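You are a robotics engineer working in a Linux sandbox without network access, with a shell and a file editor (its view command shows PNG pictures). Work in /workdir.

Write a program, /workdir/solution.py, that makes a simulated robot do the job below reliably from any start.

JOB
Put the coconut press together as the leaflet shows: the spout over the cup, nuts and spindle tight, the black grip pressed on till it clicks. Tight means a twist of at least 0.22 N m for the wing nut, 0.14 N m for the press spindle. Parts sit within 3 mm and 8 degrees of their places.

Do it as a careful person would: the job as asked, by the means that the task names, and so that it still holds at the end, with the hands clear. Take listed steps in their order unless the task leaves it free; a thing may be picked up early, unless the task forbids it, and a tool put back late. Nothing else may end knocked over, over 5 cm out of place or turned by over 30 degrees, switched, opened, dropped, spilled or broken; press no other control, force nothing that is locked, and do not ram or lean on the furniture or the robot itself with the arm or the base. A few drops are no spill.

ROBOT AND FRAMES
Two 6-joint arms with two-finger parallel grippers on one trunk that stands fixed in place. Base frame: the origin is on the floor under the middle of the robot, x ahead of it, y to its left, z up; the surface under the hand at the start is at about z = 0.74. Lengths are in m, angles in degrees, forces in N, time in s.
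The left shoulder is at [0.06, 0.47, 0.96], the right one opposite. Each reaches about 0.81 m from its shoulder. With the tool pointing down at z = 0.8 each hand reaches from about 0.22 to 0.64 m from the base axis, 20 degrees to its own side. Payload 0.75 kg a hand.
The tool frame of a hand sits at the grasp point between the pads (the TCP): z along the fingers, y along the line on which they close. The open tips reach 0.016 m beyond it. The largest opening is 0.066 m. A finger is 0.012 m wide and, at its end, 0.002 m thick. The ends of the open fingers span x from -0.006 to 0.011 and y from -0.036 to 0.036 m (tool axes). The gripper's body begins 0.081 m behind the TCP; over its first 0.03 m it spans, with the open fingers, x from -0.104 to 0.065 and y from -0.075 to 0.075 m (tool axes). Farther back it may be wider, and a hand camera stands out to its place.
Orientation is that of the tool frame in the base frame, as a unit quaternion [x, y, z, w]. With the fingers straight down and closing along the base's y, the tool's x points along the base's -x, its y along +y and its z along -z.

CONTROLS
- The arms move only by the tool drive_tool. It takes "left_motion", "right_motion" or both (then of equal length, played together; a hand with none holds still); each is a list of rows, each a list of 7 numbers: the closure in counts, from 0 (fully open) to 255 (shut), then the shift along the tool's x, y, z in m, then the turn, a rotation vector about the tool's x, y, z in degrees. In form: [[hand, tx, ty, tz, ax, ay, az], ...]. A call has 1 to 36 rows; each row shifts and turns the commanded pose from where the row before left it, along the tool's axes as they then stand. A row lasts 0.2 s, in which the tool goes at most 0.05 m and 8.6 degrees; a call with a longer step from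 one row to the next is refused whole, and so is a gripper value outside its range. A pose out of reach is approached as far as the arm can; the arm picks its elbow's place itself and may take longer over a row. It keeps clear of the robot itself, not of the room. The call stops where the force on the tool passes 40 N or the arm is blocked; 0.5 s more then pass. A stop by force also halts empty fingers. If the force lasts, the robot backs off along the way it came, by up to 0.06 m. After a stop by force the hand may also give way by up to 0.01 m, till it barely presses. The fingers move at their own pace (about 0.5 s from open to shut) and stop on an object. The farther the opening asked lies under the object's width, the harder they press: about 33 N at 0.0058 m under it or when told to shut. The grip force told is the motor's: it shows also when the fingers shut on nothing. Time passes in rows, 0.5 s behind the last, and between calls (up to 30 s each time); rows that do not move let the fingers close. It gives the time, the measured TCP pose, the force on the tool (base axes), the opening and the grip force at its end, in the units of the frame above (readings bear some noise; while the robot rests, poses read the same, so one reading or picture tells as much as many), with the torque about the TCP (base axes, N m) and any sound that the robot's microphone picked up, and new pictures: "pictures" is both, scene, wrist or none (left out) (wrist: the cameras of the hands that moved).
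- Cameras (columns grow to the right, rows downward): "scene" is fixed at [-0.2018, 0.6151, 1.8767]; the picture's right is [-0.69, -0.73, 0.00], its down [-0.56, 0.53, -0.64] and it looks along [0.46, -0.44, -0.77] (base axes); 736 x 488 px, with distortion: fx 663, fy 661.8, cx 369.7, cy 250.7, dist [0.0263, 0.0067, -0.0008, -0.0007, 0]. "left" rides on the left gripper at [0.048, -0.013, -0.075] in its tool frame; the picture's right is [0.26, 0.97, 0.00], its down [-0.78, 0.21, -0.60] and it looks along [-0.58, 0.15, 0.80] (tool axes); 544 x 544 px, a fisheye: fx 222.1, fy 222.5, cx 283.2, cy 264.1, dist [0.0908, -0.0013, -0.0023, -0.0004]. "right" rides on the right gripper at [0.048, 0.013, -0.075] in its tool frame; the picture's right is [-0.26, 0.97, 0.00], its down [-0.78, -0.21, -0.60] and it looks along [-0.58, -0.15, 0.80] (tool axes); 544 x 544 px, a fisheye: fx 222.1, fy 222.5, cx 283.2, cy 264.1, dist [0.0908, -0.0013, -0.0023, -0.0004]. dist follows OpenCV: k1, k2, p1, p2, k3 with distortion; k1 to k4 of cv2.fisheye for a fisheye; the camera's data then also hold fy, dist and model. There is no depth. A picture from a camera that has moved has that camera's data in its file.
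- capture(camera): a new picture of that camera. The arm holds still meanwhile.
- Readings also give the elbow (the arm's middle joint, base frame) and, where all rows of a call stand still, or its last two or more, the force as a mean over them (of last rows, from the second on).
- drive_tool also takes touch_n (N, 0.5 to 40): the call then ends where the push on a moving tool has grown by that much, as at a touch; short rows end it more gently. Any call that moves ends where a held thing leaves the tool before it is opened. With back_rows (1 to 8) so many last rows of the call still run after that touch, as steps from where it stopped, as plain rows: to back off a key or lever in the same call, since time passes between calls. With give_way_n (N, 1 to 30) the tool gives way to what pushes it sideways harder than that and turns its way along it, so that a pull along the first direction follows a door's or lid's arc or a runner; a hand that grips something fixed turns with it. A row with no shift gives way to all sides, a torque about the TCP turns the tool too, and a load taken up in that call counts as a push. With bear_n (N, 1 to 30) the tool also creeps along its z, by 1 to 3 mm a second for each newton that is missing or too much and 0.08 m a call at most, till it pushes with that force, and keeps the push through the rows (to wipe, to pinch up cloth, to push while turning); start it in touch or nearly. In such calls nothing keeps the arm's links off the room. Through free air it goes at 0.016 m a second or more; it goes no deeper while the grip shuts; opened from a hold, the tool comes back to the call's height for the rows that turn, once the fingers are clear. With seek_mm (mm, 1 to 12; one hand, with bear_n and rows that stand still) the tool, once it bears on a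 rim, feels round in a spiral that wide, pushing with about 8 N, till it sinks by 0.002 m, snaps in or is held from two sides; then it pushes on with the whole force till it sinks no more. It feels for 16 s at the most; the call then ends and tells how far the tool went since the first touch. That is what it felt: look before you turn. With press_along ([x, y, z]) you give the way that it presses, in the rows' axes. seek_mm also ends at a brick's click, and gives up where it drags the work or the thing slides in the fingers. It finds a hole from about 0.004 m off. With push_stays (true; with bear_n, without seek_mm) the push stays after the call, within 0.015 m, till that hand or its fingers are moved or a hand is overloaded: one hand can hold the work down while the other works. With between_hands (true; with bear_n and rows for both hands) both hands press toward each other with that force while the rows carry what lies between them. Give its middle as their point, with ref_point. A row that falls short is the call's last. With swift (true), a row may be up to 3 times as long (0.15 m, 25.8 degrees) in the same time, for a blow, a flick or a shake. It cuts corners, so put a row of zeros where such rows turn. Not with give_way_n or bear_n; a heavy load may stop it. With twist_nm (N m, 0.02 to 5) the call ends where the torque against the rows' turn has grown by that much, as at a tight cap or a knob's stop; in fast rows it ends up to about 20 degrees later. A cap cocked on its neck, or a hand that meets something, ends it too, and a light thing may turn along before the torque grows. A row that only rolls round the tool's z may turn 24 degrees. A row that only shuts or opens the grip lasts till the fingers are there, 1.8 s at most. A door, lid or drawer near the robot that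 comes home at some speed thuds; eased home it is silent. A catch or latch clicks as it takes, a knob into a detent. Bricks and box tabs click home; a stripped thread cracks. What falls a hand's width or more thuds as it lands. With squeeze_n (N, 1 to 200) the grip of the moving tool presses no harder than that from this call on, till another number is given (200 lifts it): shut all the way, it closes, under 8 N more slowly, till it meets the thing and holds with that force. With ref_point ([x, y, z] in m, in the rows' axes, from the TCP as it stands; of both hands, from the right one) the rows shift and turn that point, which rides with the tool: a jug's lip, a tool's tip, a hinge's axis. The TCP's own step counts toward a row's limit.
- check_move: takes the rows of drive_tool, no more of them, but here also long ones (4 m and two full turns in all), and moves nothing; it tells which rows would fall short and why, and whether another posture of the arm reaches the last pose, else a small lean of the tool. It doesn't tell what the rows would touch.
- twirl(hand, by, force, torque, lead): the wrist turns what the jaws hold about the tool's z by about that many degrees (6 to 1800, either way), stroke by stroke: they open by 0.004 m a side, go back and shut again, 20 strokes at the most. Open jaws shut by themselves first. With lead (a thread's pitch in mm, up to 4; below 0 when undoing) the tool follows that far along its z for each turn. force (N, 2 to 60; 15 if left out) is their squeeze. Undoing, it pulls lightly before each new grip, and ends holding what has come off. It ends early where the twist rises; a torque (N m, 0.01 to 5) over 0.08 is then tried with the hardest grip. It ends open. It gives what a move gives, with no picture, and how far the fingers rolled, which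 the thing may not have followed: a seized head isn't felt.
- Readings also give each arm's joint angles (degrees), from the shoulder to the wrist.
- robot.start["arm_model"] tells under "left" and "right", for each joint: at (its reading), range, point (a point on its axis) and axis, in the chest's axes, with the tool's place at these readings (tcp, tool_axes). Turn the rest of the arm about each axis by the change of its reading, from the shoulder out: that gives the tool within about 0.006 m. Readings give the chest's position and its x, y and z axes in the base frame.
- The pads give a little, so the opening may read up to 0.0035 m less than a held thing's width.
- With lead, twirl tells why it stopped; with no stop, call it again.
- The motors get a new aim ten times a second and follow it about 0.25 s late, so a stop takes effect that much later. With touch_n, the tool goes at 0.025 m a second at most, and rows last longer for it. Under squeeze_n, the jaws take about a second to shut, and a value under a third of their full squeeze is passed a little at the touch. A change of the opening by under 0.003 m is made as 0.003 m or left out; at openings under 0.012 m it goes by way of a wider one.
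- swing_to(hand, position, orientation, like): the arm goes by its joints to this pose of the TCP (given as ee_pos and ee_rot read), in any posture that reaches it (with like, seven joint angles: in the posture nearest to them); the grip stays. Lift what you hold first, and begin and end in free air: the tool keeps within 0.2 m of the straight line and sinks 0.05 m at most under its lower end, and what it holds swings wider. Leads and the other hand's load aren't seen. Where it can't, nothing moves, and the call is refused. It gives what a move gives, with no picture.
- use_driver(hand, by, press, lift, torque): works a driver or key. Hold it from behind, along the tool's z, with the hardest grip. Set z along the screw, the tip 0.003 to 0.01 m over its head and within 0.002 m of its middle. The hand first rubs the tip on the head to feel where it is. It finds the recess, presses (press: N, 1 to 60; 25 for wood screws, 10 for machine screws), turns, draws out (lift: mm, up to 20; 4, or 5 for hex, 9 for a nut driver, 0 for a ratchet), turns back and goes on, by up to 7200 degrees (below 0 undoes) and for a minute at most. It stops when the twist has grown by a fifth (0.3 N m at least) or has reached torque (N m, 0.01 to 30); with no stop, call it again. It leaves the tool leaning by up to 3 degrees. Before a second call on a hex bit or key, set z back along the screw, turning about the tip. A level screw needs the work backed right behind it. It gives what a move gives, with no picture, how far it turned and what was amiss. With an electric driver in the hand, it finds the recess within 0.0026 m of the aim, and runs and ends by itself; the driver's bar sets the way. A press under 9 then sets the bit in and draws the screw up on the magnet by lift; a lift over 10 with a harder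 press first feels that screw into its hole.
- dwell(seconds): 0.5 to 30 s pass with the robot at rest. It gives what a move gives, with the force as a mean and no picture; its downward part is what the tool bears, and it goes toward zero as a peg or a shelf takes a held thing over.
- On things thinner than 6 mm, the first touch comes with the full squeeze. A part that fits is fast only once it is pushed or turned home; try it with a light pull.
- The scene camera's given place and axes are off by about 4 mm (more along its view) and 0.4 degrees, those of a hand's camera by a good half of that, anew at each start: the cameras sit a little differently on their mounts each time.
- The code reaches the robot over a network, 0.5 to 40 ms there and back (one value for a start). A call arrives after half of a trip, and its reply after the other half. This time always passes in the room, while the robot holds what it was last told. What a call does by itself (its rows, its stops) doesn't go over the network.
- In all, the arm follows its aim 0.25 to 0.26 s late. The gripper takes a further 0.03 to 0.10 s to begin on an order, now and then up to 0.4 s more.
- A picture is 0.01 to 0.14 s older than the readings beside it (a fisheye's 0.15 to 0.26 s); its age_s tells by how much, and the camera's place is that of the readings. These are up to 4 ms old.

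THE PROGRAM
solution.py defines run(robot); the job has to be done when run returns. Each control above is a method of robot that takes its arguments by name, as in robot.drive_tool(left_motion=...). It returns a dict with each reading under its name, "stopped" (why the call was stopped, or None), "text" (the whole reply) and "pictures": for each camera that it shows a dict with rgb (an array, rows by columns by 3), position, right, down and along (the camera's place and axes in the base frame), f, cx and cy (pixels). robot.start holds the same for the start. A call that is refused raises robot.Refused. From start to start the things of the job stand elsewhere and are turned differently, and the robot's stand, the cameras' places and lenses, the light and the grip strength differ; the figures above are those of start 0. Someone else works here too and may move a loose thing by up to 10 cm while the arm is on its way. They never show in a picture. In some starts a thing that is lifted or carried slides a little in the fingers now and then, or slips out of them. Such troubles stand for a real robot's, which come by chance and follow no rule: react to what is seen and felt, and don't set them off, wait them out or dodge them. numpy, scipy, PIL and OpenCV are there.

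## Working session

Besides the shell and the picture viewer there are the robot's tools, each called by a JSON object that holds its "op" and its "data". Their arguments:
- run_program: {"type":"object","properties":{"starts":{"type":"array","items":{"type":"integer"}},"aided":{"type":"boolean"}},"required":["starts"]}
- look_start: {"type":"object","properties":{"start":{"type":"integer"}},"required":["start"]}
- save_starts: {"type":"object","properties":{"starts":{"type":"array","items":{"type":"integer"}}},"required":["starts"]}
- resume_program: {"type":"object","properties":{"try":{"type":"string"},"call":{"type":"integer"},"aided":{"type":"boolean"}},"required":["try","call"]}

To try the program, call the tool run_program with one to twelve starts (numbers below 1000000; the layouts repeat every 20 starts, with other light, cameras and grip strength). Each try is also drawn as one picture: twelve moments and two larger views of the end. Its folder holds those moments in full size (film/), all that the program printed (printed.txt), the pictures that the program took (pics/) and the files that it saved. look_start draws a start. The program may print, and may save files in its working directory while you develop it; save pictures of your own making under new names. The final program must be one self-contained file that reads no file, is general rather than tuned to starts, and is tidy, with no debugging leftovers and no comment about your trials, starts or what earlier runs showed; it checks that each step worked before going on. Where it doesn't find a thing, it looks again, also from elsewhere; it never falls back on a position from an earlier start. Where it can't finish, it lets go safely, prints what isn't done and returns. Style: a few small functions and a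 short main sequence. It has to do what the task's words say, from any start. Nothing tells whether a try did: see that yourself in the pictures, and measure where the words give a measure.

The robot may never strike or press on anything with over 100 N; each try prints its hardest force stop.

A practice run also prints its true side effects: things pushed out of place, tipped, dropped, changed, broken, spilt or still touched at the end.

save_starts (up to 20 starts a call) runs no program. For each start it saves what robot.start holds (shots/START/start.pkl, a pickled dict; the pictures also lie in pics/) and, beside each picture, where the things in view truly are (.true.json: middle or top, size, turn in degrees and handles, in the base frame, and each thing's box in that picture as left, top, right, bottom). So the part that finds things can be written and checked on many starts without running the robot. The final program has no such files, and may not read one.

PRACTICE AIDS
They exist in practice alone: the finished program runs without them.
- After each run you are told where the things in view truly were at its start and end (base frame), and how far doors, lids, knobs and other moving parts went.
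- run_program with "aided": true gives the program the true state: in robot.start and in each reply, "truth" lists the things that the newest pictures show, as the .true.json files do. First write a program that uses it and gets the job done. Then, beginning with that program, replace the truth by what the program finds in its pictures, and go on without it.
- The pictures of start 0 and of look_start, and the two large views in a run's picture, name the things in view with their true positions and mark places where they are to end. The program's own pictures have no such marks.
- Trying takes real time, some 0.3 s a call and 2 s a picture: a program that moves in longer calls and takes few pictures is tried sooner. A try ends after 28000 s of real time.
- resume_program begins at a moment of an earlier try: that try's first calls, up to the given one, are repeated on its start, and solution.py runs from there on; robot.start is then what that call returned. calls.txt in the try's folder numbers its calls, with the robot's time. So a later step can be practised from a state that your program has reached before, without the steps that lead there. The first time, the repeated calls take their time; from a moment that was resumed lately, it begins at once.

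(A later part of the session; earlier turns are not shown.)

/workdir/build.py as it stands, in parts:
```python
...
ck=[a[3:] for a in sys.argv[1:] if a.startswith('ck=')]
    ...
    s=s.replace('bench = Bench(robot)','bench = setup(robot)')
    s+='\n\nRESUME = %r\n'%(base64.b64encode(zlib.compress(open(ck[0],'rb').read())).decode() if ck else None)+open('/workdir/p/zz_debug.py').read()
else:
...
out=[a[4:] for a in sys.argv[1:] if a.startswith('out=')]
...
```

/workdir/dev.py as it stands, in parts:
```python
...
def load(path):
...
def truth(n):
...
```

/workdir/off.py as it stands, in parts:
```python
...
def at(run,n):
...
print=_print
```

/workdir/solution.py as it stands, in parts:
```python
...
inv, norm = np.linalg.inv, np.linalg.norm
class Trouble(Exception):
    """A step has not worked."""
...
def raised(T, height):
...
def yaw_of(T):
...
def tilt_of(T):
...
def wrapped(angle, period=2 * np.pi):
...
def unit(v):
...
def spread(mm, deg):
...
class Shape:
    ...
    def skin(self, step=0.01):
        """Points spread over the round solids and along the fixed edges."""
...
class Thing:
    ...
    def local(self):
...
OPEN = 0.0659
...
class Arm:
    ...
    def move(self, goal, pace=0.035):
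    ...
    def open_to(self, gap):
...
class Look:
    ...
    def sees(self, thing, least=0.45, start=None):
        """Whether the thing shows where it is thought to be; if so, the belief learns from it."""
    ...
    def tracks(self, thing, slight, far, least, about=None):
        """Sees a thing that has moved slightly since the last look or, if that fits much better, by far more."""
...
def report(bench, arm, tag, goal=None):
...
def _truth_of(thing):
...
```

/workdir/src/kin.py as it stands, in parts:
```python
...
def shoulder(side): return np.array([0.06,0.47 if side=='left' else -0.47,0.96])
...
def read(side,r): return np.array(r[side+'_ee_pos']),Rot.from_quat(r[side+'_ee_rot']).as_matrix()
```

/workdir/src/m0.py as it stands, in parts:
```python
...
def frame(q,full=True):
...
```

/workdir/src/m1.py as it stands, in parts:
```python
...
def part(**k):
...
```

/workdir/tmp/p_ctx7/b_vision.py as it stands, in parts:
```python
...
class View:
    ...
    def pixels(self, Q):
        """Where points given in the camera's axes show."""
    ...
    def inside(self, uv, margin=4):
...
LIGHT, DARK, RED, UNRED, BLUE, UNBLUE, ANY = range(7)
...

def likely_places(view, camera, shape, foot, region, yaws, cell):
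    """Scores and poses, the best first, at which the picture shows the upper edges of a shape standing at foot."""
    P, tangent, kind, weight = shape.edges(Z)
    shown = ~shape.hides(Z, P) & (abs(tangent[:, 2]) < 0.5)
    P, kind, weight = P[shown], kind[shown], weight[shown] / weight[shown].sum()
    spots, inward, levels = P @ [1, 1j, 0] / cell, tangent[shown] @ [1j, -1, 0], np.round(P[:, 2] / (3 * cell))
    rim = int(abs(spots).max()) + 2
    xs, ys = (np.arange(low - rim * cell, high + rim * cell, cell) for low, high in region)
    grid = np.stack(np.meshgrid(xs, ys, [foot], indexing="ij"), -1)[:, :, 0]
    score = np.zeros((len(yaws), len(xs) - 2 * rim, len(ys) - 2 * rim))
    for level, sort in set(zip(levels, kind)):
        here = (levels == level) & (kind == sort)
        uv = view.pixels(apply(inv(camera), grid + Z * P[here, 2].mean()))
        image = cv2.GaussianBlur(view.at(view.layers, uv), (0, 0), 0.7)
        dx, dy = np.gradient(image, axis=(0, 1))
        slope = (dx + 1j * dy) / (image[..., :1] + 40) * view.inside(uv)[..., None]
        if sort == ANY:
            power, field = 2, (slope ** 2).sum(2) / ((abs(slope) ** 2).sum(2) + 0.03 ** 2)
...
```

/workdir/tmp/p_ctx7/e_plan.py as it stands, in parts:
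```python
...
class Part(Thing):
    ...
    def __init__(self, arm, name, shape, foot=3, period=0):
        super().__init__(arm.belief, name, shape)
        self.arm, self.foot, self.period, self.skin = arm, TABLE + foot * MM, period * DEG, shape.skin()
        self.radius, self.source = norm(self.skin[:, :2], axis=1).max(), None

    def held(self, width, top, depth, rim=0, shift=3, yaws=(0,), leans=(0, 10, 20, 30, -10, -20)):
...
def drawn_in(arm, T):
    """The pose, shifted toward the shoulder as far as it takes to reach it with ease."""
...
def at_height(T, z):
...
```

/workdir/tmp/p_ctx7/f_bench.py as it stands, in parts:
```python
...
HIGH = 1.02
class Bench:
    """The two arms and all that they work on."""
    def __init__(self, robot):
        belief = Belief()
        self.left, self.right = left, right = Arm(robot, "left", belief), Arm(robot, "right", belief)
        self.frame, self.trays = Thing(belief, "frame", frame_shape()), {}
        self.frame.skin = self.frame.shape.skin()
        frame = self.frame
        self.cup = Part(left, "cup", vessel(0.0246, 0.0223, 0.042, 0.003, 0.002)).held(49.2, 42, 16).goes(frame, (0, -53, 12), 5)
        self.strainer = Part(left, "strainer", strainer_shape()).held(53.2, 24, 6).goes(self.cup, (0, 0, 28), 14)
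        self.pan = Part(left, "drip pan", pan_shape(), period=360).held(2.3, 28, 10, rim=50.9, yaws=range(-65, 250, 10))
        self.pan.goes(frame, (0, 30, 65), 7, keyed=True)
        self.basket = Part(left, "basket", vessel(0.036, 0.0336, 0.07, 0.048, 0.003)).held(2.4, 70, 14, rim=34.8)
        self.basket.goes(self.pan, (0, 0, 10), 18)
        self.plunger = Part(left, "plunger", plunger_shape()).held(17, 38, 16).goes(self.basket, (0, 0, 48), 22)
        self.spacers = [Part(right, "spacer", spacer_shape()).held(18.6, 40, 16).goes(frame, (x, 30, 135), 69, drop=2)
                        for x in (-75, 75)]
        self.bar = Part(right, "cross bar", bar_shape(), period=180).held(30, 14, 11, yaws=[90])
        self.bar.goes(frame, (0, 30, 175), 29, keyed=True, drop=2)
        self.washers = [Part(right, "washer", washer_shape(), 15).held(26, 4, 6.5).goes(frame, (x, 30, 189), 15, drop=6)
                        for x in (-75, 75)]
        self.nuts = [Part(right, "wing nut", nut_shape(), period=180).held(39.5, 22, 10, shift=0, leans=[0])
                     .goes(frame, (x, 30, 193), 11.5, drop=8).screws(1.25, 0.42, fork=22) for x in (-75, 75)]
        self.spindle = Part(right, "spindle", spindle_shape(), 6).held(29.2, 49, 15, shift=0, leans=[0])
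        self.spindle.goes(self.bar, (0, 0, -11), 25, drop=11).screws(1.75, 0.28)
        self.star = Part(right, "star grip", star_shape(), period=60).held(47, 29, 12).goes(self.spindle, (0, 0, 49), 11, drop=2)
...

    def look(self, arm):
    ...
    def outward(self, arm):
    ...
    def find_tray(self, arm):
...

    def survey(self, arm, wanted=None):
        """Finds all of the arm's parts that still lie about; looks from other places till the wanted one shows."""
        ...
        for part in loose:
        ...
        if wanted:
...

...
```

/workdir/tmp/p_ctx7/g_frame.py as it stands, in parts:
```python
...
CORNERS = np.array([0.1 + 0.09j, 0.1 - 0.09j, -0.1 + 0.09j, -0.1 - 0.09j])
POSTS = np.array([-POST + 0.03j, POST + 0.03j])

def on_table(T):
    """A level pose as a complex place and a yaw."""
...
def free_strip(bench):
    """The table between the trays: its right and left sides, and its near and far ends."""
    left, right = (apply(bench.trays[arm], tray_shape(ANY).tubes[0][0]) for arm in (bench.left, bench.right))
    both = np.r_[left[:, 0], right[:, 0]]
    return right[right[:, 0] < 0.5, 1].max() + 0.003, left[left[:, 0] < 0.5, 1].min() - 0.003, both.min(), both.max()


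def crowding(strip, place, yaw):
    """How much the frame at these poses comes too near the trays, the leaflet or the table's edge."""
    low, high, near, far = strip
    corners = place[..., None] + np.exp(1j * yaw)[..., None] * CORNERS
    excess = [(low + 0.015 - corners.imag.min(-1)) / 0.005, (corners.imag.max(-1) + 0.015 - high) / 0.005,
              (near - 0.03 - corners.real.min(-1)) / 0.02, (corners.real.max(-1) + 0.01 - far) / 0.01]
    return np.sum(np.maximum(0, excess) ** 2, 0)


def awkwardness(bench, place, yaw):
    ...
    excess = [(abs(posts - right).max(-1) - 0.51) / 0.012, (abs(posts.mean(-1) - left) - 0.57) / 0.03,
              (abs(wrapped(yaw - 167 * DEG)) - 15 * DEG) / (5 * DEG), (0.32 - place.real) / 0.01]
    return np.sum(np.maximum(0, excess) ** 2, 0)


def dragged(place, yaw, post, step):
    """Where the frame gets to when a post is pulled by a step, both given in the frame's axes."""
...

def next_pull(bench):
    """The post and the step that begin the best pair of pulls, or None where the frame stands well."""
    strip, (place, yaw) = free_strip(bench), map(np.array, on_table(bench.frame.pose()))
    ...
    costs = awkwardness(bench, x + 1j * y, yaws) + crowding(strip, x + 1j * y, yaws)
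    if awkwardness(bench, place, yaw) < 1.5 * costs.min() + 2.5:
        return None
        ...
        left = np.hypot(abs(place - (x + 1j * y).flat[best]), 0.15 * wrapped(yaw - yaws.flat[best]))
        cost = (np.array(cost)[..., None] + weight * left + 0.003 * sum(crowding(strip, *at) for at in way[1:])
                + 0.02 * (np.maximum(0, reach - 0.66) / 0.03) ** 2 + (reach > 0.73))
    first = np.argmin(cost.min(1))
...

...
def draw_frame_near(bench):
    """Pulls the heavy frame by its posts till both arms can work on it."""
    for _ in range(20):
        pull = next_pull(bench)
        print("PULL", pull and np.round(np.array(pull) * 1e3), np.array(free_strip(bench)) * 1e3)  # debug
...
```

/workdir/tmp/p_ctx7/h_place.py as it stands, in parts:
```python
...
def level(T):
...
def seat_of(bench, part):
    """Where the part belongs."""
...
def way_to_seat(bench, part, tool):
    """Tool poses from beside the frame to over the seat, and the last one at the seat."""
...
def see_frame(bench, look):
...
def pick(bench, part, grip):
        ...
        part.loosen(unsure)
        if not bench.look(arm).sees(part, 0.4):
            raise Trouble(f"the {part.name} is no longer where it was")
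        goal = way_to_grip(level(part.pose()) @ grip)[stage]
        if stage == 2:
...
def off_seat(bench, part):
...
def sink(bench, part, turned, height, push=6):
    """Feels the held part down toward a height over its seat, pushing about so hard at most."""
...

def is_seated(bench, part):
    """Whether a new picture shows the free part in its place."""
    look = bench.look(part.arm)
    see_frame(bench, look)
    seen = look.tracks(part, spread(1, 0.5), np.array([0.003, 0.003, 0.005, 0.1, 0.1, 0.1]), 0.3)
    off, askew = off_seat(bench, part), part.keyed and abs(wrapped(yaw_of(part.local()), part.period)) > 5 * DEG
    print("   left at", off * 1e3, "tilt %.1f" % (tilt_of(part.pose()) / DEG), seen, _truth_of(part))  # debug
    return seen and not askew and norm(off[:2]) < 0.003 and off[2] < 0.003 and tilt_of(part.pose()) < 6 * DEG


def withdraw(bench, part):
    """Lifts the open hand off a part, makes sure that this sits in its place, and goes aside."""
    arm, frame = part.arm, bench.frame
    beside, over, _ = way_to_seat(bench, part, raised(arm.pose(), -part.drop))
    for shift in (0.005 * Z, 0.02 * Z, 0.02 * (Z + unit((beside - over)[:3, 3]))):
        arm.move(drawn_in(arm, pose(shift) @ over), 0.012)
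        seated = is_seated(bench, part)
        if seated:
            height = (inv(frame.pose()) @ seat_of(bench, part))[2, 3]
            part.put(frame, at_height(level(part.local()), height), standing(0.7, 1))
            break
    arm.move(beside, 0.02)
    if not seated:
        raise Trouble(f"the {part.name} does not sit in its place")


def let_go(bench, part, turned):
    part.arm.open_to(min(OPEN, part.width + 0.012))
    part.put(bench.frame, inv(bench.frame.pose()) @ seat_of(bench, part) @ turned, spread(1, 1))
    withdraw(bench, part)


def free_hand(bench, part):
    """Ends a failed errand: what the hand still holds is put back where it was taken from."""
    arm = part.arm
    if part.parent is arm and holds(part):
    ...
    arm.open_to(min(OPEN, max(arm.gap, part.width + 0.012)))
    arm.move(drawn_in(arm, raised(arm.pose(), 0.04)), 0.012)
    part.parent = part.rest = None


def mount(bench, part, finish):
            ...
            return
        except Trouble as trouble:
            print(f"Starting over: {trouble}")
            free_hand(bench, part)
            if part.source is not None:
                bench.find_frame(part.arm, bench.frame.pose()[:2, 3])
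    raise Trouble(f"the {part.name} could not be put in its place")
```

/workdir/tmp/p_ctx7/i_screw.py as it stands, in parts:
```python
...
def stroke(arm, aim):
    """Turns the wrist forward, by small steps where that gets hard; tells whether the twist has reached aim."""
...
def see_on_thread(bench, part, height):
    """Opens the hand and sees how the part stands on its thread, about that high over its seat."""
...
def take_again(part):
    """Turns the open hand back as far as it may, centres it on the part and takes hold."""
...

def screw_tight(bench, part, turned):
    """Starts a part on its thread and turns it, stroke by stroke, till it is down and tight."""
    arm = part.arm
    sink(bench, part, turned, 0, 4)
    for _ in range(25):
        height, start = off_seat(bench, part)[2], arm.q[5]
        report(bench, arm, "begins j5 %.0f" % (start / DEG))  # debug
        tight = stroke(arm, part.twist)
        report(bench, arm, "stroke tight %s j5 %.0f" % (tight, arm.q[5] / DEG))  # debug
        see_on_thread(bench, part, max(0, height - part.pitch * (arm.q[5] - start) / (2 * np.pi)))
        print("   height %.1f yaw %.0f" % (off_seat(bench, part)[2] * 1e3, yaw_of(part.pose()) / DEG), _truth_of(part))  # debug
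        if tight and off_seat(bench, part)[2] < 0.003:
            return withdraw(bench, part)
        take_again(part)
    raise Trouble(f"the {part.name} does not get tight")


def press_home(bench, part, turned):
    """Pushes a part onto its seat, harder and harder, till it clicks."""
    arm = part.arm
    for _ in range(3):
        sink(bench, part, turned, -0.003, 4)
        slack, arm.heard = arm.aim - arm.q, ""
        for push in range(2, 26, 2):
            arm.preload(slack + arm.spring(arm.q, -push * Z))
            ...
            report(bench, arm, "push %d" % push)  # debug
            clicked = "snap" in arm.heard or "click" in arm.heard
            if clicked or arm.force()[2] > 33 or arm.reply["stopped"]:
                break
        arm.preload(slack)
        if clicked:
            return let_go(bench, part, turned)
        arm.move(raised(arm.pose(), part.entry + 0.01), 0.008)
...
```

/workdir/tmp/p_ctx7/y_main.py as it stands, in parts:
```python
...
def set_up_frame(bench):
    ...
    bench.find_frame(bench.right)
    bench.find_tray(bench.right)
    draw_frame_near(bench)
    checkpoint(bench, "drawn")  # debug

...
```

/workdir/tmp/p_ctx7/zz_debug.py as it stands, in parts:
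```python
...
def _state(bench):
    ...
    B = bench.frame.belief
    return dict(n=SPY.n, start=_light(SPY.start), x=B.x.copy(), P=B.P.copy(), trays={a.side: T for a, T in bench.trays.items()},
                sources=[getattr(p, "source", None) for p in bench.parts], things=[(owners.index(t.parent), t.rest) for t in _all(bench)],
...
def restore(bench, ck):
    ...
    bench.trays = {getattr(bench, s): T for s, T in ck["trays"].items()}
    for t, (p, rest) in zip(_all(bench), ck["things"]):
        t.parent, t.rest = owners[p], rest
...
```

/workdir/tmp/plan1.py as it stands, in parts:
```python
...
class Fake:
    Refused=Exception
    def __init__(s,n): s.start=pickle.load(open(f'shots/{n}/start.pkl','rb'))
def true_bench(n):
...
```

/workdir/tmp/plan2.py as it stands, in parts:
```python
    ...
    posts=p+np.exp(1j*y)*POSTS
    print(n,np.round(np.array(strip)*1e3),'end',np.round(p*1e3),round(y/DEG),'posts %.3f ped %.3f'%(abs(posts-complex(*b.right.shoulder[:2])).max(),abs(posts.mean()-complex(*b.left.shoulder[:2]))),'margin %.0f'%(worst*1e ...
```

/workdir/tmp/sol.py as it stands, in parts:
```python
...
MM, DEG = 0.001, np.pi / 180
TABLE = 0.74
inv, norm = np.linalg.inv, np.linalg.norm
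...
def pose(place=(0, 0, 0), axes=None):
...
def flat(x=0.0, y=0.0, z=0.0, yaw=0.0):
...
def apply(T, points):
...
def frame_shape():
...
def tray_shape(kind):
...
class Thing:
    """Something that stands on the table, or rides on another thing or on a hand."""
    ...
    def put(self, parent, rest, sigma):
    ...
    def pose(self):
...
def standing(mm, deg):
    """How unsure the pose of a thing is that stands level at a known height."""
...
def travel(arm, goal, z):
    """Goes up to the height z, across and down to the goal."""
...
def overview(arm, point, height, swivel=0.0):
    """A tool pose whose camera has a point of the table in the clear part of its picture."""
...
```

View /workdir/tmp/a.png

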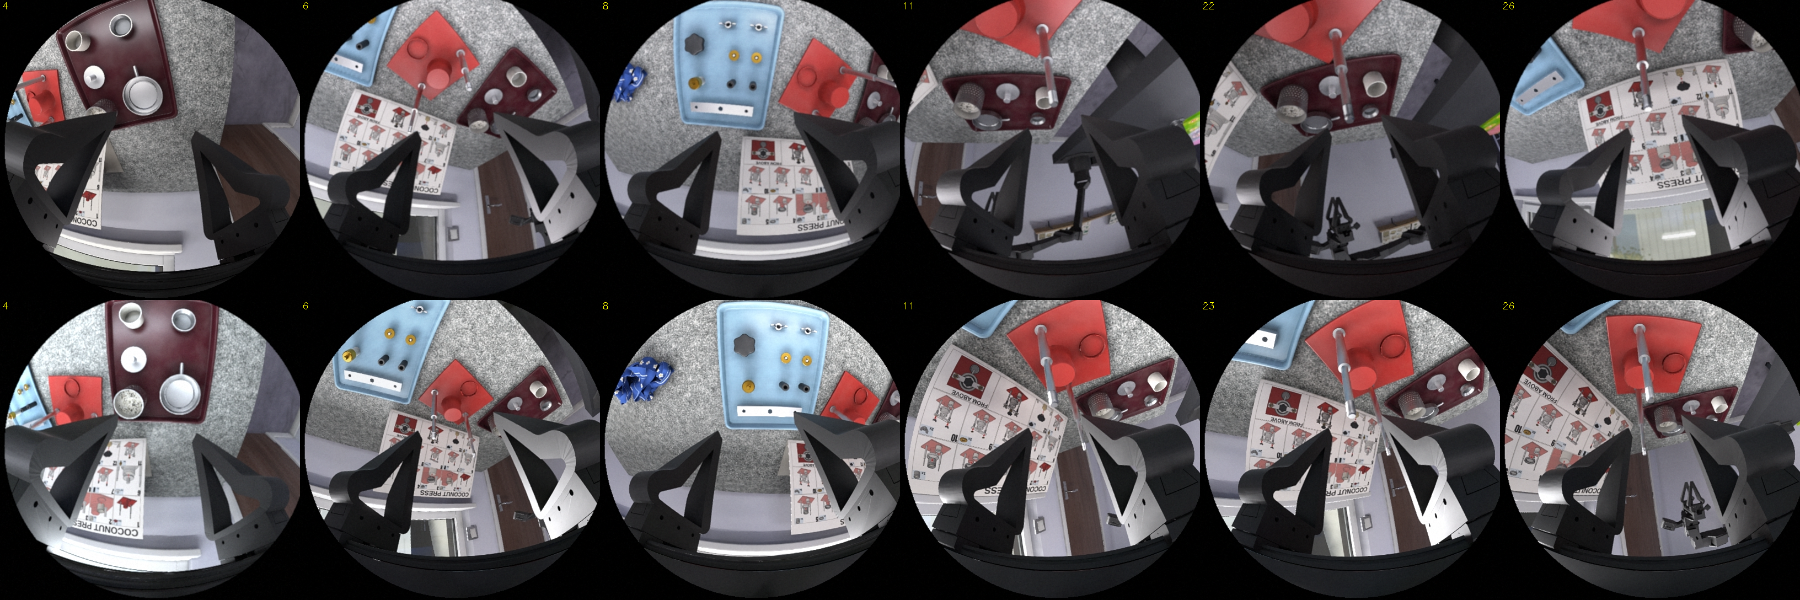

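```bash
cd /workdir; python3 - <<'E'
s=open('p/f_bench.py').read()
s=s.replace('''        self.frame, self.trays = Thing(belief, "frame", frame_shape()), {}
''','''        self.frame, self.trays, self.edge = Thing(belief, "frame", frame_shape()), {}, None
''')
s=s.replace('''    def survey(self, arm, wanted=None):''','''    def find_edge(self, arm):
        """Finds the table's near edge, all along which the picture turns from dark to light."""
        xs = np.arange(0.12, self.trays[arm][0, 3] - 0.18, 0.002)
        for y in (0.2 * self.outward(arm), 0.3 * self.outward(arm)):
            travel(arm, overview(arm, (xs[-1], y), 0.35), HIGH)
            view = self.look(arm).view
            uv = view.pixels(apply(inv(arm.camera.pose()), table_grid(xs, y + np.arange(-0.12, 0.12, 0.005), TABLE)))
            light = view.at(view.layers, uv)[..., 0]
            rise = np.median(view.inside(uv[:-2]) * (light[2:] - light[:-2]) / (light[2:] + light[:-2] + 5), 1)
            self.edge = xs[1 + rise.argmax()] if rise.max() > 0.08 else xs[-1] - 0.02
            print("EDGE", self.edge, rise.max(), xs[-1])  # debug
            if rise.max() > 0.08:
                return

    def survey(self, arm, wanted=None):''')
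open('p/f_bench.py','w').write(s)

s=open('p/b_vision.py').read()
s=s.replace('''def likely_places(''','''def table_grid(xs, ys, z):
    return np.stack(np.meshgrid(xs, ys, [z], indexing="ij"), -1)[:, :, 0]


def likely_places(''')
s=s.replace('''    grid = np.stack(np.meshgrid(xs, ys, [foot], indexing="ij"), -1)[:, :, 0]
''','''    grid = table_grid(xs, ys, foot)
''')
open('p/b_vision.py','w').write(s)

s=open('p/g_frame.py').read()
s=s.replace('''    """The table between the trays: its right and left sides, and its near and far ends."""
    left, right = (apply(bench.trays[arm], tray_shape(ANY).tubes[0][0]) for arm in (bench.left, bench.right))
    both = np.r_[left[:, 0], right[:, 0]]
    return right[right[:, 0] < 0.5, 1].max() + 0.003, left[left[:, 0] < 0.5, 1].min() - 0.003, both.min(), both.max()


def crowding(strip, place, yaw):
    """How much the frame at these poses comes too near the trays, the leaflet or the table's edge."""
    low, high, near, far = strip
    corners = place[..., None] + np.exp(1j * yaw)[..., None] * CORNERS
    excess = [(low + 0.015 - corners.imag.min(-1)) / 0.005, (corners.imag.max(-1) + 0.015 - high) / 0.005,
              (near - 0.03 - corners.real.min(-1)) / 0.02, (corners.real.max(-1) + 0.01 - far) / 0.01]
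    return np.sum(np.maximum(0, excess) ** 2, 0)
''','''    """The table between the trays: its right and left sides, and its far end."""
    left, right = (apply(bench.trays[arm], tray_shape(ANY).tubes[0][0]) for arm in (bench.left, bench.right))
    far = max(left[:, 0].max(), right[:, 0].max())
    return right[right[:, 0] < 0.5, 1].max() + 0.003, left[left[:, 0] < 0.5, 1].min() - 0.003, far


def crowding(strip, place, yaw):
    """How much the frame at these poses comes too near the trays or the leaflet."""
    (low, high, far), corners = strip, place[..., None] + np.exp(1j * yaw)[..., None] * CORNERS
    excess = [(low + 0.015 - corners.imag.min(-1)) / 0.005, (corners.imag.max(-1) + 0.015 - high) / 0.005,
              (corners.real.max(-1) + 0.01 - far) / 0.01]
    return np.sum(np.maximum(0, excess) ** 2, 0)


def overhang(bench, place, yaw):
    """How much the frame's feet come too near the table's edge."""
    feet = place[..., None] + np.exp(1j * yaw)[..., None] * FEET
    return (np.maximum(0, bench.edge + 0.01 - feet.real.min(-1)) / 0.005) ** 2
''')
s=s.replace('''POSTS = np''','''FEET = 0.8 * CORNERS
POSTS = np''')
s=s.replace('''(0.32 - place.real) / 0.01]
    return np.sum(np.maximum(0, excess) ** 2, 0)''','''(0.32 - place.real) / 0.01]
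    return np.sum(np.maximum(0, excess) ** 2, 0) + overhang(bench, place, yaw)''')
s=s.replace('''def next_pull(bench):
    """The post and the step that begin the best pair of pulls, or None where the frame stands well."""''','''def next_pull(bench, leeway):
    """The post and the step that begin the best pair of pulls, or None where the frame stands well enough."""''')
s=s.replace("1.5 * costs.min() + 2.5","1.5 * costs.min() + leeway")
s=s.replace('''        cost = (np.array(cost)[..., None] + weight * left + 0.003 * sum(crowding(strip, *at) for at in way[1:])
                + 0.02''','''        risk = sum(crowding(strip, *at) + overhang(bench, *at) for at in way[1:])
        cost = (np.array(cost)[..., None] + weight * left + 0.003 * risk
                + 0.02''')
s=s.replace('''    for _ in range(20):
        pull = next_pull(bench)''','''    for done in range(25):
        pull = next_pull(bench, 2.5 + max(0, done - 12))''')
open('p/g_frame.py','w').write(s)
s=open('p/y_main.py').read()
s=s.replace('''    bench.find_tray(bench.right)
''','''    bench.find_tray(bench.right)
    bench.find_edge(bench.right)
''')
open('p/y_main.py','w').write(s)
s=open('p/zz_debug.py').read()
s=s.replace('''trays={a.side''','''edge=bench.edge, trays={a.side''').replace('''    for t, (p, rest) in zip(_all''','''    bench.edge = ck.get("edge", 0.232)
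    for t, (p, rest) in zip(_all''')
open('p/zz_debug.py','w').write(s)
E
cat > tmp/plan3.py <<'E'
from off import *
import time
class Fake:
    Refused=Exception
    def __init__(s,n): s.start=pickle.load(open(f'shots/{n}/start.pkl','rb'))
def true_bench(n):
    b=Bench(Fake(n));tr=truth(n)+truth(n+40);g=lambda nm:[x for x in tr if nm in x['name']]
    f=g('frame')[0];b.frame.put(None,flat(*f['centre'][:2],TABLE,f['yaw']*DEG),standing(1,1))
    t=g('bar')[0];b.trays[b.right]=flat(*t['centre'][:2],TABLE,t['yaw']*DEG)@flat(0,-0.11)
    c,p=g('cup')[0],g('plunger')[0];yaw=g('pan')[0]['yaw']*DEG
    b.trays[b.left]=flat(*p['centre'][:2],TABLE,yaw)@flat(-0.068,0.003)
    b.edge={1:.205,18:.216}.get(n,.232)
    return b,g
rng=np.random.default_rng(0)
for n in range(20):
    b,g=true_bench(n);t=time.time();strip=free_strip(b);out=[];worst=1;foot=1
    for k in range(25):
        a=next_pull(b,2.5+max(0,k-12))
        if a is None: break
        post,step=a; p,y=on_table(b.frame.pose())
        real=step+0.003*complex(*rng.normal(size=2))
        for s in (.25,.5,.75,1):
            p2,y2=dragged(p,y,post,real*s)
            c=p2+np.exp(1j*y2)*CORNERS; worst=min(worst,c.imag.min()-strip[0],strip[1]-c.imag.max())
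            f=(p2+np.exp(1j*y2)*FEET).real.min()-b.edge; foot=min(foot,f)
        b.frame.put(None,flat(p2.real,p2.imag,TABLE,y+(y2-y)*(1+.1*rng.normal())),standing(1,1))
        out.append('%s%.0f'%('AB'[int(post.real>0)],abs(step)*1e3))
    p,y=on_table(b.frame.pose())
    posts=p+np.exp(1j*y)*POSTS
    print(n,np.round(np.array(strip)*1e3),'end',np.round(p*1e3),round(y/DEG),'posts %.3f ped %.3f'%(abs(posts-complex(*b.right.shoulder[:2])).max(),abs(posts.mean()-complex(*b.left.shoulder[:2]))),'margin %.0f foot %.0f/%.0f'%(worst*1e3,foot*1e3,f*1e3),len(out),' '.join(out),'%.1fs'%(time.time()-t),flush=True)
E
timeout 300 python3 tmp/plan3.py
```

```text
0 [-181.  173.  628.] end (354-21j) 150 posts 0.517 ped 0.588 margin 24 foot 17/17 2 A80 B60 0.2s
1 [-245.  113.  592.] end (324-22j) 149 posts 0.496 ped 0.574 margin 6 foot 13/13 1 A80 0.1s
2 [-222.  132.  626.] end (357-37j) 147 posts 0.503 ped 0.602 margin 9 foot 19/19 7 B80 B80 B80 A80 B80 A80 B80 0.5s
3 [-128.  178.  636.] end (330-16j) 176 posts 0.541 ped 0.582 margin 16 foot 13/13 2 B80 B60 0.1s
4 [-136.  199.  643.] end (313-33j) -179 posts 0.524 ped 0.590 margin 9 foot 0/0 3 B80 A60 B60 0.2s
5 [-312.   51.  644.] end (324-57j) -177 posts 0.516 ped 0.617 margin 16 foot 11/11 6 B80 B80 B80 A80 B45 A45 0.4s
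6 [-234.   75.  634.] end (339-38j) 171 posts 0.524 ped 0.603 margin 7 foot 16/16 2 B80 A80 0.1s
7 [-248.  123.  639.] end (340-18j) 149 posts 0.509 ped 0.578 margin 13 foot 3/3 7 B80 B80 B80 A80 B80 A80 B45 0.5s
8 [-249.   34.  637.] end (338-79j) 180 posts 0.504 ped 0.642 margin 2 foot 25/25 8 B80 A80 B80 B80 A80 A60 B80 B80 0.5s
9 [-123.  164.  643.] end (324-15j) 179 posts 0.543 ped 0.578 margin 2 foot 11/11 4 B80 B80 A80 B45 0.3s
10 [-172.  220.  642.] end (360-13j) 151 posts 0.528 ped 0.583 margin 33 foot 23/23 2 B80 A60 0.1s
11 [-235.  120.  634.] end (348-34j) 157 posts 0.512 ped 0.599 margin 32 foot 14/14 3 B80 B80 A45 0.2s
12 [-262.   98.  634.] end (364-41j) 156 posts 0.517 ped 0.612 margin 15 foot 8/31 6 B80 B80 B80 A80 B80 A80 0.4s
13 [-266.  110.  629.] end (376-31j) 152 posts 0.526 ped 0.608 margin 13 foot 15/38 4 B80 B80 B80 A60 0.3s
14 [-154.  143.  637.] end (348-1j) 151 posts 0.529 ped 0.567 margin 16 foot 10/10 2 B80 A45 0.1s
15 [-232.  122.  631.] end (354-36j) 152 posts 0.509 ped 0.602 margin 12 foot 4/18 6 B80 B80 B80 B80 A80 B30 0.4s
16 [-145.  202.  627.] end (359+2j) 148 posts 0.535 ped 0.569 margin 18 foot 21/21 4 B80 B80 A80 B80 0.3s
17 [-142.  184.  635.] end (328-38j) 179 posts 0.527 ped 0.600 margin 12 foot 15/15 3 B80 B80 B30 0.2s
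18 [-230.  169.  571.] end (329-16j) 152 posts 0.507 ped 0.573 margin 43 foot 8/9 5 B80 A80 B80 B80 A45 0.3s
19 [-229.   82.  637.] end (332-48j) 167 posts 0.506 ped 0.608 margin 11 foot 7/7 8 B80 B80 A80 B80 A80 B80 B80 A30 0.5s
```

```bash
cd /workdir; grep -E "JUMP|RETRY|Starting over" runs/02[2-6]_*/debug.txt | cut -c1-150; echo; grep -hE "sees (wing nut|spindle) False" runs/02[5-6]_*/debug.txt | cut -c1-100; ls runs/026_start27 | head -30; cat runs/026_start27/printed.txt | tail -20
```

```text
runs/024_start1/debug.txt:Starting over: the plunger is no longer where it was
runs/024_start1/debug.txt:   RETRY insert
runs/024_start2/debug.txt:   RETRY insert
runs/024_start2/debug.txt:   RETRY insert
runs/024_start2/debug.txt:   JUMP wing nut 0.35 -> 0.60 [ -0.33  -0.37   0.23   0.02  -0.05 -42.23]
runs/024_start5/debug.txt:   JUMP spacer 0.47 -> 0.56 [ 0.22 -0.69 -5.17  0.6   0.01 -0.  ]
runs/026_start27/debug.txt:Starting over: the wing nut is no longer where it was
runs/026_start28/debug.txt:Starting over: the wing nut is no longer where it was
runs/026_start29/debug.txt:   RETRY insert
runs/026_start30/debug.txt:   JUMP washer 0.65 -> 0.77 [ 0.77 -0.17  0.3  -3.68  6.87 -0.03]
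runs/026_start30/debug.txt:Starting over: the washer does not sit in its place
runs/026_start30/debug.txt:   JUMP washer 0.50 -> 0.64 [ 0.13 -0.04  4.35 -0.56  9.6  -0.01]
runs/026_start30/debug.txt:Starting over: the washer does not sit in its place
runs/026_start31/debug.txt:   JUMP washer 0.52 -> 0.64 [-0.17  0.58  1.36 -0.94  8.85  0.02]
runs/026_start31/debug.txt:Starting over: the washer does not sit in its place

     #1009 sees spindle False 0.06/0.38 moved [0. 0. 0.] own [-0.01 -0.65  0.19  0.    0.   -0.  ] |
     #1011 sees spindle False 0.16/0.47 moved [0. 0. 0.] own [-0.01 -0.65  0.19  0.    0.   -0.  ] |
     #1021 sees spindle False 0.00/0.15 moved [0. 0. 0.] own [-0.   -0.65  0.19  0.    0.   -0.  ] |
     #1023 sees spindle False 0.00/0.15 moved [0. 0. 0.] own [-0.   -0.65  0.19  0.    0.   -0.  ] |
     #644 sees wing nut False 0.01/1.00 moved [0. 0. 0.] own [-2.31  0.4  -0.09  0.   -0.    0.13] |
     #919 sees spindle False 0.20/0.39 moved [0. 0. 0.] own [-0.06  0.81 -0.13 -0.    0.   -0.  ] | 
     #921 sees spindle False 0.17/0.35 moved [0. 0. 0.] own [-0.04  0.82 -0.14 -0.    0.   -0.  ] | 
     #928 sees spindle False 0.02/0.15 moved [0. 0. 0.] own [-0.04  0.81 -0.13 -0.    0.   -0.  ] | 
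     #930 sees spindle False 0.01/0.14 moved [0. 0. 0.] own [-0.04  0.81 -0.13 -0.    0.   -0.  ] | 
     #507 sees wing nut False 0.00/1.00 moved [0. 0. 0.] own [ 0.84 -0.6  -0.05 -0.   -0.    0.09] |
     #961 sees spindle False 0.00/0.00 moved [0. 0. 0.] own [0. 0. 0. 0. 0. 0.] | err [ 4.4 -0.6  1.
     #963 sees spindle False 0.16/0.43 moved [0. 0. 0.] own [0. 0. 0. 0. 0. 0.] | err [ 4.2 -0.6  1.
     #965 sees spindle False 0.15/0.43 moved [0. 0. 0.] own [0. 0. 0. 0. 0. 0.] | err [ 4.3 -0.9  0.
     #972 sees spindle False 0.01/0.15 moved [0. 0. 0.] own [0. 0. 0. 0. 0. 0.] | err [ 4.2 -0.8  0.
     #975 sees spindle False 0.00/0.15 moved [0. 0. 0.] own [0. 0. 0. 0. 0. 0.] | err [ 4.2 -0.9  0.
     #1030 sees spindle False 0.00/0.00 moved [0. 0. 0.] own [0. 0. 0. 0. 0. 0.] | err [ 0.9  1.5 -0
     #1032 sees spindle False 0.21/0.42 moved [0. 0. 0.] own [0. 0. 0. 0. 0. 0.] | err [ 0.6  1.1 -0
     #1034 sees spindle False 0.21/0.42 moved [0. 0. 0.] own [0. 0. 0. 0. 0. 0.] | err [ 0.4  1.3 -0
     #1039 sees spindle False 0.11/0.17 moved [0. 0. 0.] own [0. 0. 0. 0. 0. 0.] | err [ 0.5  1.1 -0
     #1041 sees spindle False 0.16/0.16 moved [0. 0. 0.] own [0. 0. 0. 0. 0. 0.] | err [ 0.4  1.  -0
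calls.txt
ck_123.pkl
ck_146.pkl
ck_159.pkl
ck_175.pkl
ck_193.pkl
ck_213.pkl
ck_236.pkl
ck_254.pkl
ck_276.pkl
ck_294.pkl
ck_314.pkl
ck_334.pkl
ck_350.pkl
ck_367.pkl
ck_392.pkl
ck_411.pkl
ck_429.pkl
ck_445.pkl
ck_459.pkl
ck_475.pkl
ck_490.pkl
ck_507.pkl
ck_638.pkl
ck_665.pkl
ck_791.pkl
ck_808.pkl
ck_900.pkl
ck_918.pkl
ck_947.pkl
Starting over: the wing nut is no longer where it was
The press is put together.
calls 953 cpu 94
```

```bash
cd /workdir; python3 - <<'E'
s=open('p/h_place.py').read()
s=s.replace('''        if not bench.look(arm).sees(part, 0.4):
            raise Trouble(f"the {part.name} is no longer where it was")''','''        if not bench.look(arm).sees(part, 0.4):
            part.forget()
            raise Trouble(f"the {part.name} is no longer where it was")''')
old=s[s.index('def is_seated'):s.index('def free_hand')]
new='''def is_seated(bench, part):
    off, askew = off_seat(bench, part), part.keyed and abs(wrapped(yaw_of(part.local()), part.period)) > 6 * DEG
    print("   left at", off * 1e3, "tilt %.1f" % (tilt_of(part.pose()) / DEG), _truth_of(part))  # debug
    return not askew and norm(off[:2]) < 0.003 and off[2] < 0.003 and tilt_of(part.pose()) < max(6 * DEG, 0.003 / part.radius)


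def withdraw(bench, part):
    """Lifts the open hand off a part and goes aside; tells whether the part was seen, and whether in its place."""
    arm, frame, seen, seated = part.arm, bench.frame, False, False
    beside, over, _ = way_to_seat(bench, part, raised(arm.pose(), -part.drop))
    for shift in (0.005 * Z, 0.02 * Z, 0.02 * (Z + unit((beside - over)[:3, 3]))):
        arm.move(drawn_in(arm, pose(shift) @ over), 0.012)
        look = bench.look(arm)
        see_frame(bench, look)
        if look.tracks(part, spread(1, 0.5), np.array([0.003, 0.003, 0.005, 0.1, 0.1, 0.1]), 0.3):
            seen, seated = True, is_seated(bench, part)
        if seated:
            height = (inv(frame.pose()) @ seat_of(bench, part))[2, 3]
            part.put(frame, at_height(level(part.local()), height), standing(0.7, 1))
            break
    arm.move(beside, 0.02)
    return seen, seated


def let_go(bench, part, turned):
    part.arm.open_to(min(OPEN, part.width + 0.012))
    part.put(bench.frame, inv(bench.frame.pose()) @ seat_of(bench, part) @ turned, spread(1, 1))
    seen, seated = withdraw(bench, part)
    if not (seen or part.fast):
        part.forget()
    if not seated:
        raise Trouble(f"the {part.name} does not sit in its place")


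'''
s=s.replace(old,new)
s=s.replace('''    arm.move(drawn_in(arm, raised(arm.pose(), 0.04)), 0.012)
    part.parent = part.rest = None
''','''    arm.move(drawn_in(arm, raised(arm.pose(), 0.04)), 0.012)
    if part.parent is arm:
        part.forget()
''')
s=s.replace('''        except Trouble as trouble:
            print(f"Starting over: {trouble}")
''','''        except Trouble as trouble:
            if part.fast:
                raise
            print(f"Starting over: {trouble}")
''')
open('p/h_place.py','w').write(s)

s=open('p/e_plan.py').read()
s=s.replace('''        self.radius, self.source = norm(self.skin[:, :2], axis=1).max(), None
''','''        self.radius, self.source, self.fast = norm(self.skin[:, :2], axis=1).max(), None, False

    def forget(self):
        self.parent = self.rest = None
''')
open('p/e_plan.py','w').write(s)

s=open('p/i_screw.py').read()
old=s[s.index('def screw_tight'):s.index('def press_home')]
new='''def screw_tight(bench, part, turned):
    """Starts a part on its thread and turns it, stroke by stroke, till it is down and tight."""
    arm, missed = part.arm, 0
    sink(bench, part, turned, 0, 4)
    for _ in range(25):
        height, start = off_seat(bench, part)[2], arm.q[5]
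        report(bench, arm, "begins j5 %.0f" % (start / DEG))  # debug
        tight = stroke(arm, part.twist)
        report(bench, arm, "stroke tight %s j5 %.0f" % (tight, arm.q[5] / DEG))  # debug
        seen = see_on_thread(bench, part, max(0, height - part.pitch * (arm.q[5] - start) / (2 * np.pi)))
        print("   height %.1f yaw %.0f" % (off_seat(bench, part)[2] * 1e3, yaw_of(part.pose()) / DEG), _truth_of(part))  # debug
        missed = 0 if seen else missed + 1
        part.fast |= seen and off_seat(bench, part)[2] < part.drop / 2
        if missed > 1 and not part.fast:
            part.forget()
            raise Trouble(f"the {part.name} is no longer on its thread")
        if tight and off_seat(bench, part)[2] < 0.003:
            withdraw(bench, part)
            return
        take_again(part)
    raise Trouble(f"the {part.name} does not get tight")


'''
s=s.replace(old,new)
s=s.replace('''            clicked = "snap" in arm.heard or "click" in arm.heard
            if clicked or''','''            part.fast = "snap" in arm.heard or "click" in arm.heard
            if part.fast or''').replace("        if clicked:\n","        if part.fast:\n")
open('p/i_screw.py','w').write(s)
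E
python3 build.py debug; python3 -c "import ast;ast.parse(open('solution.py').read())"
```

```text
1755 lines
```

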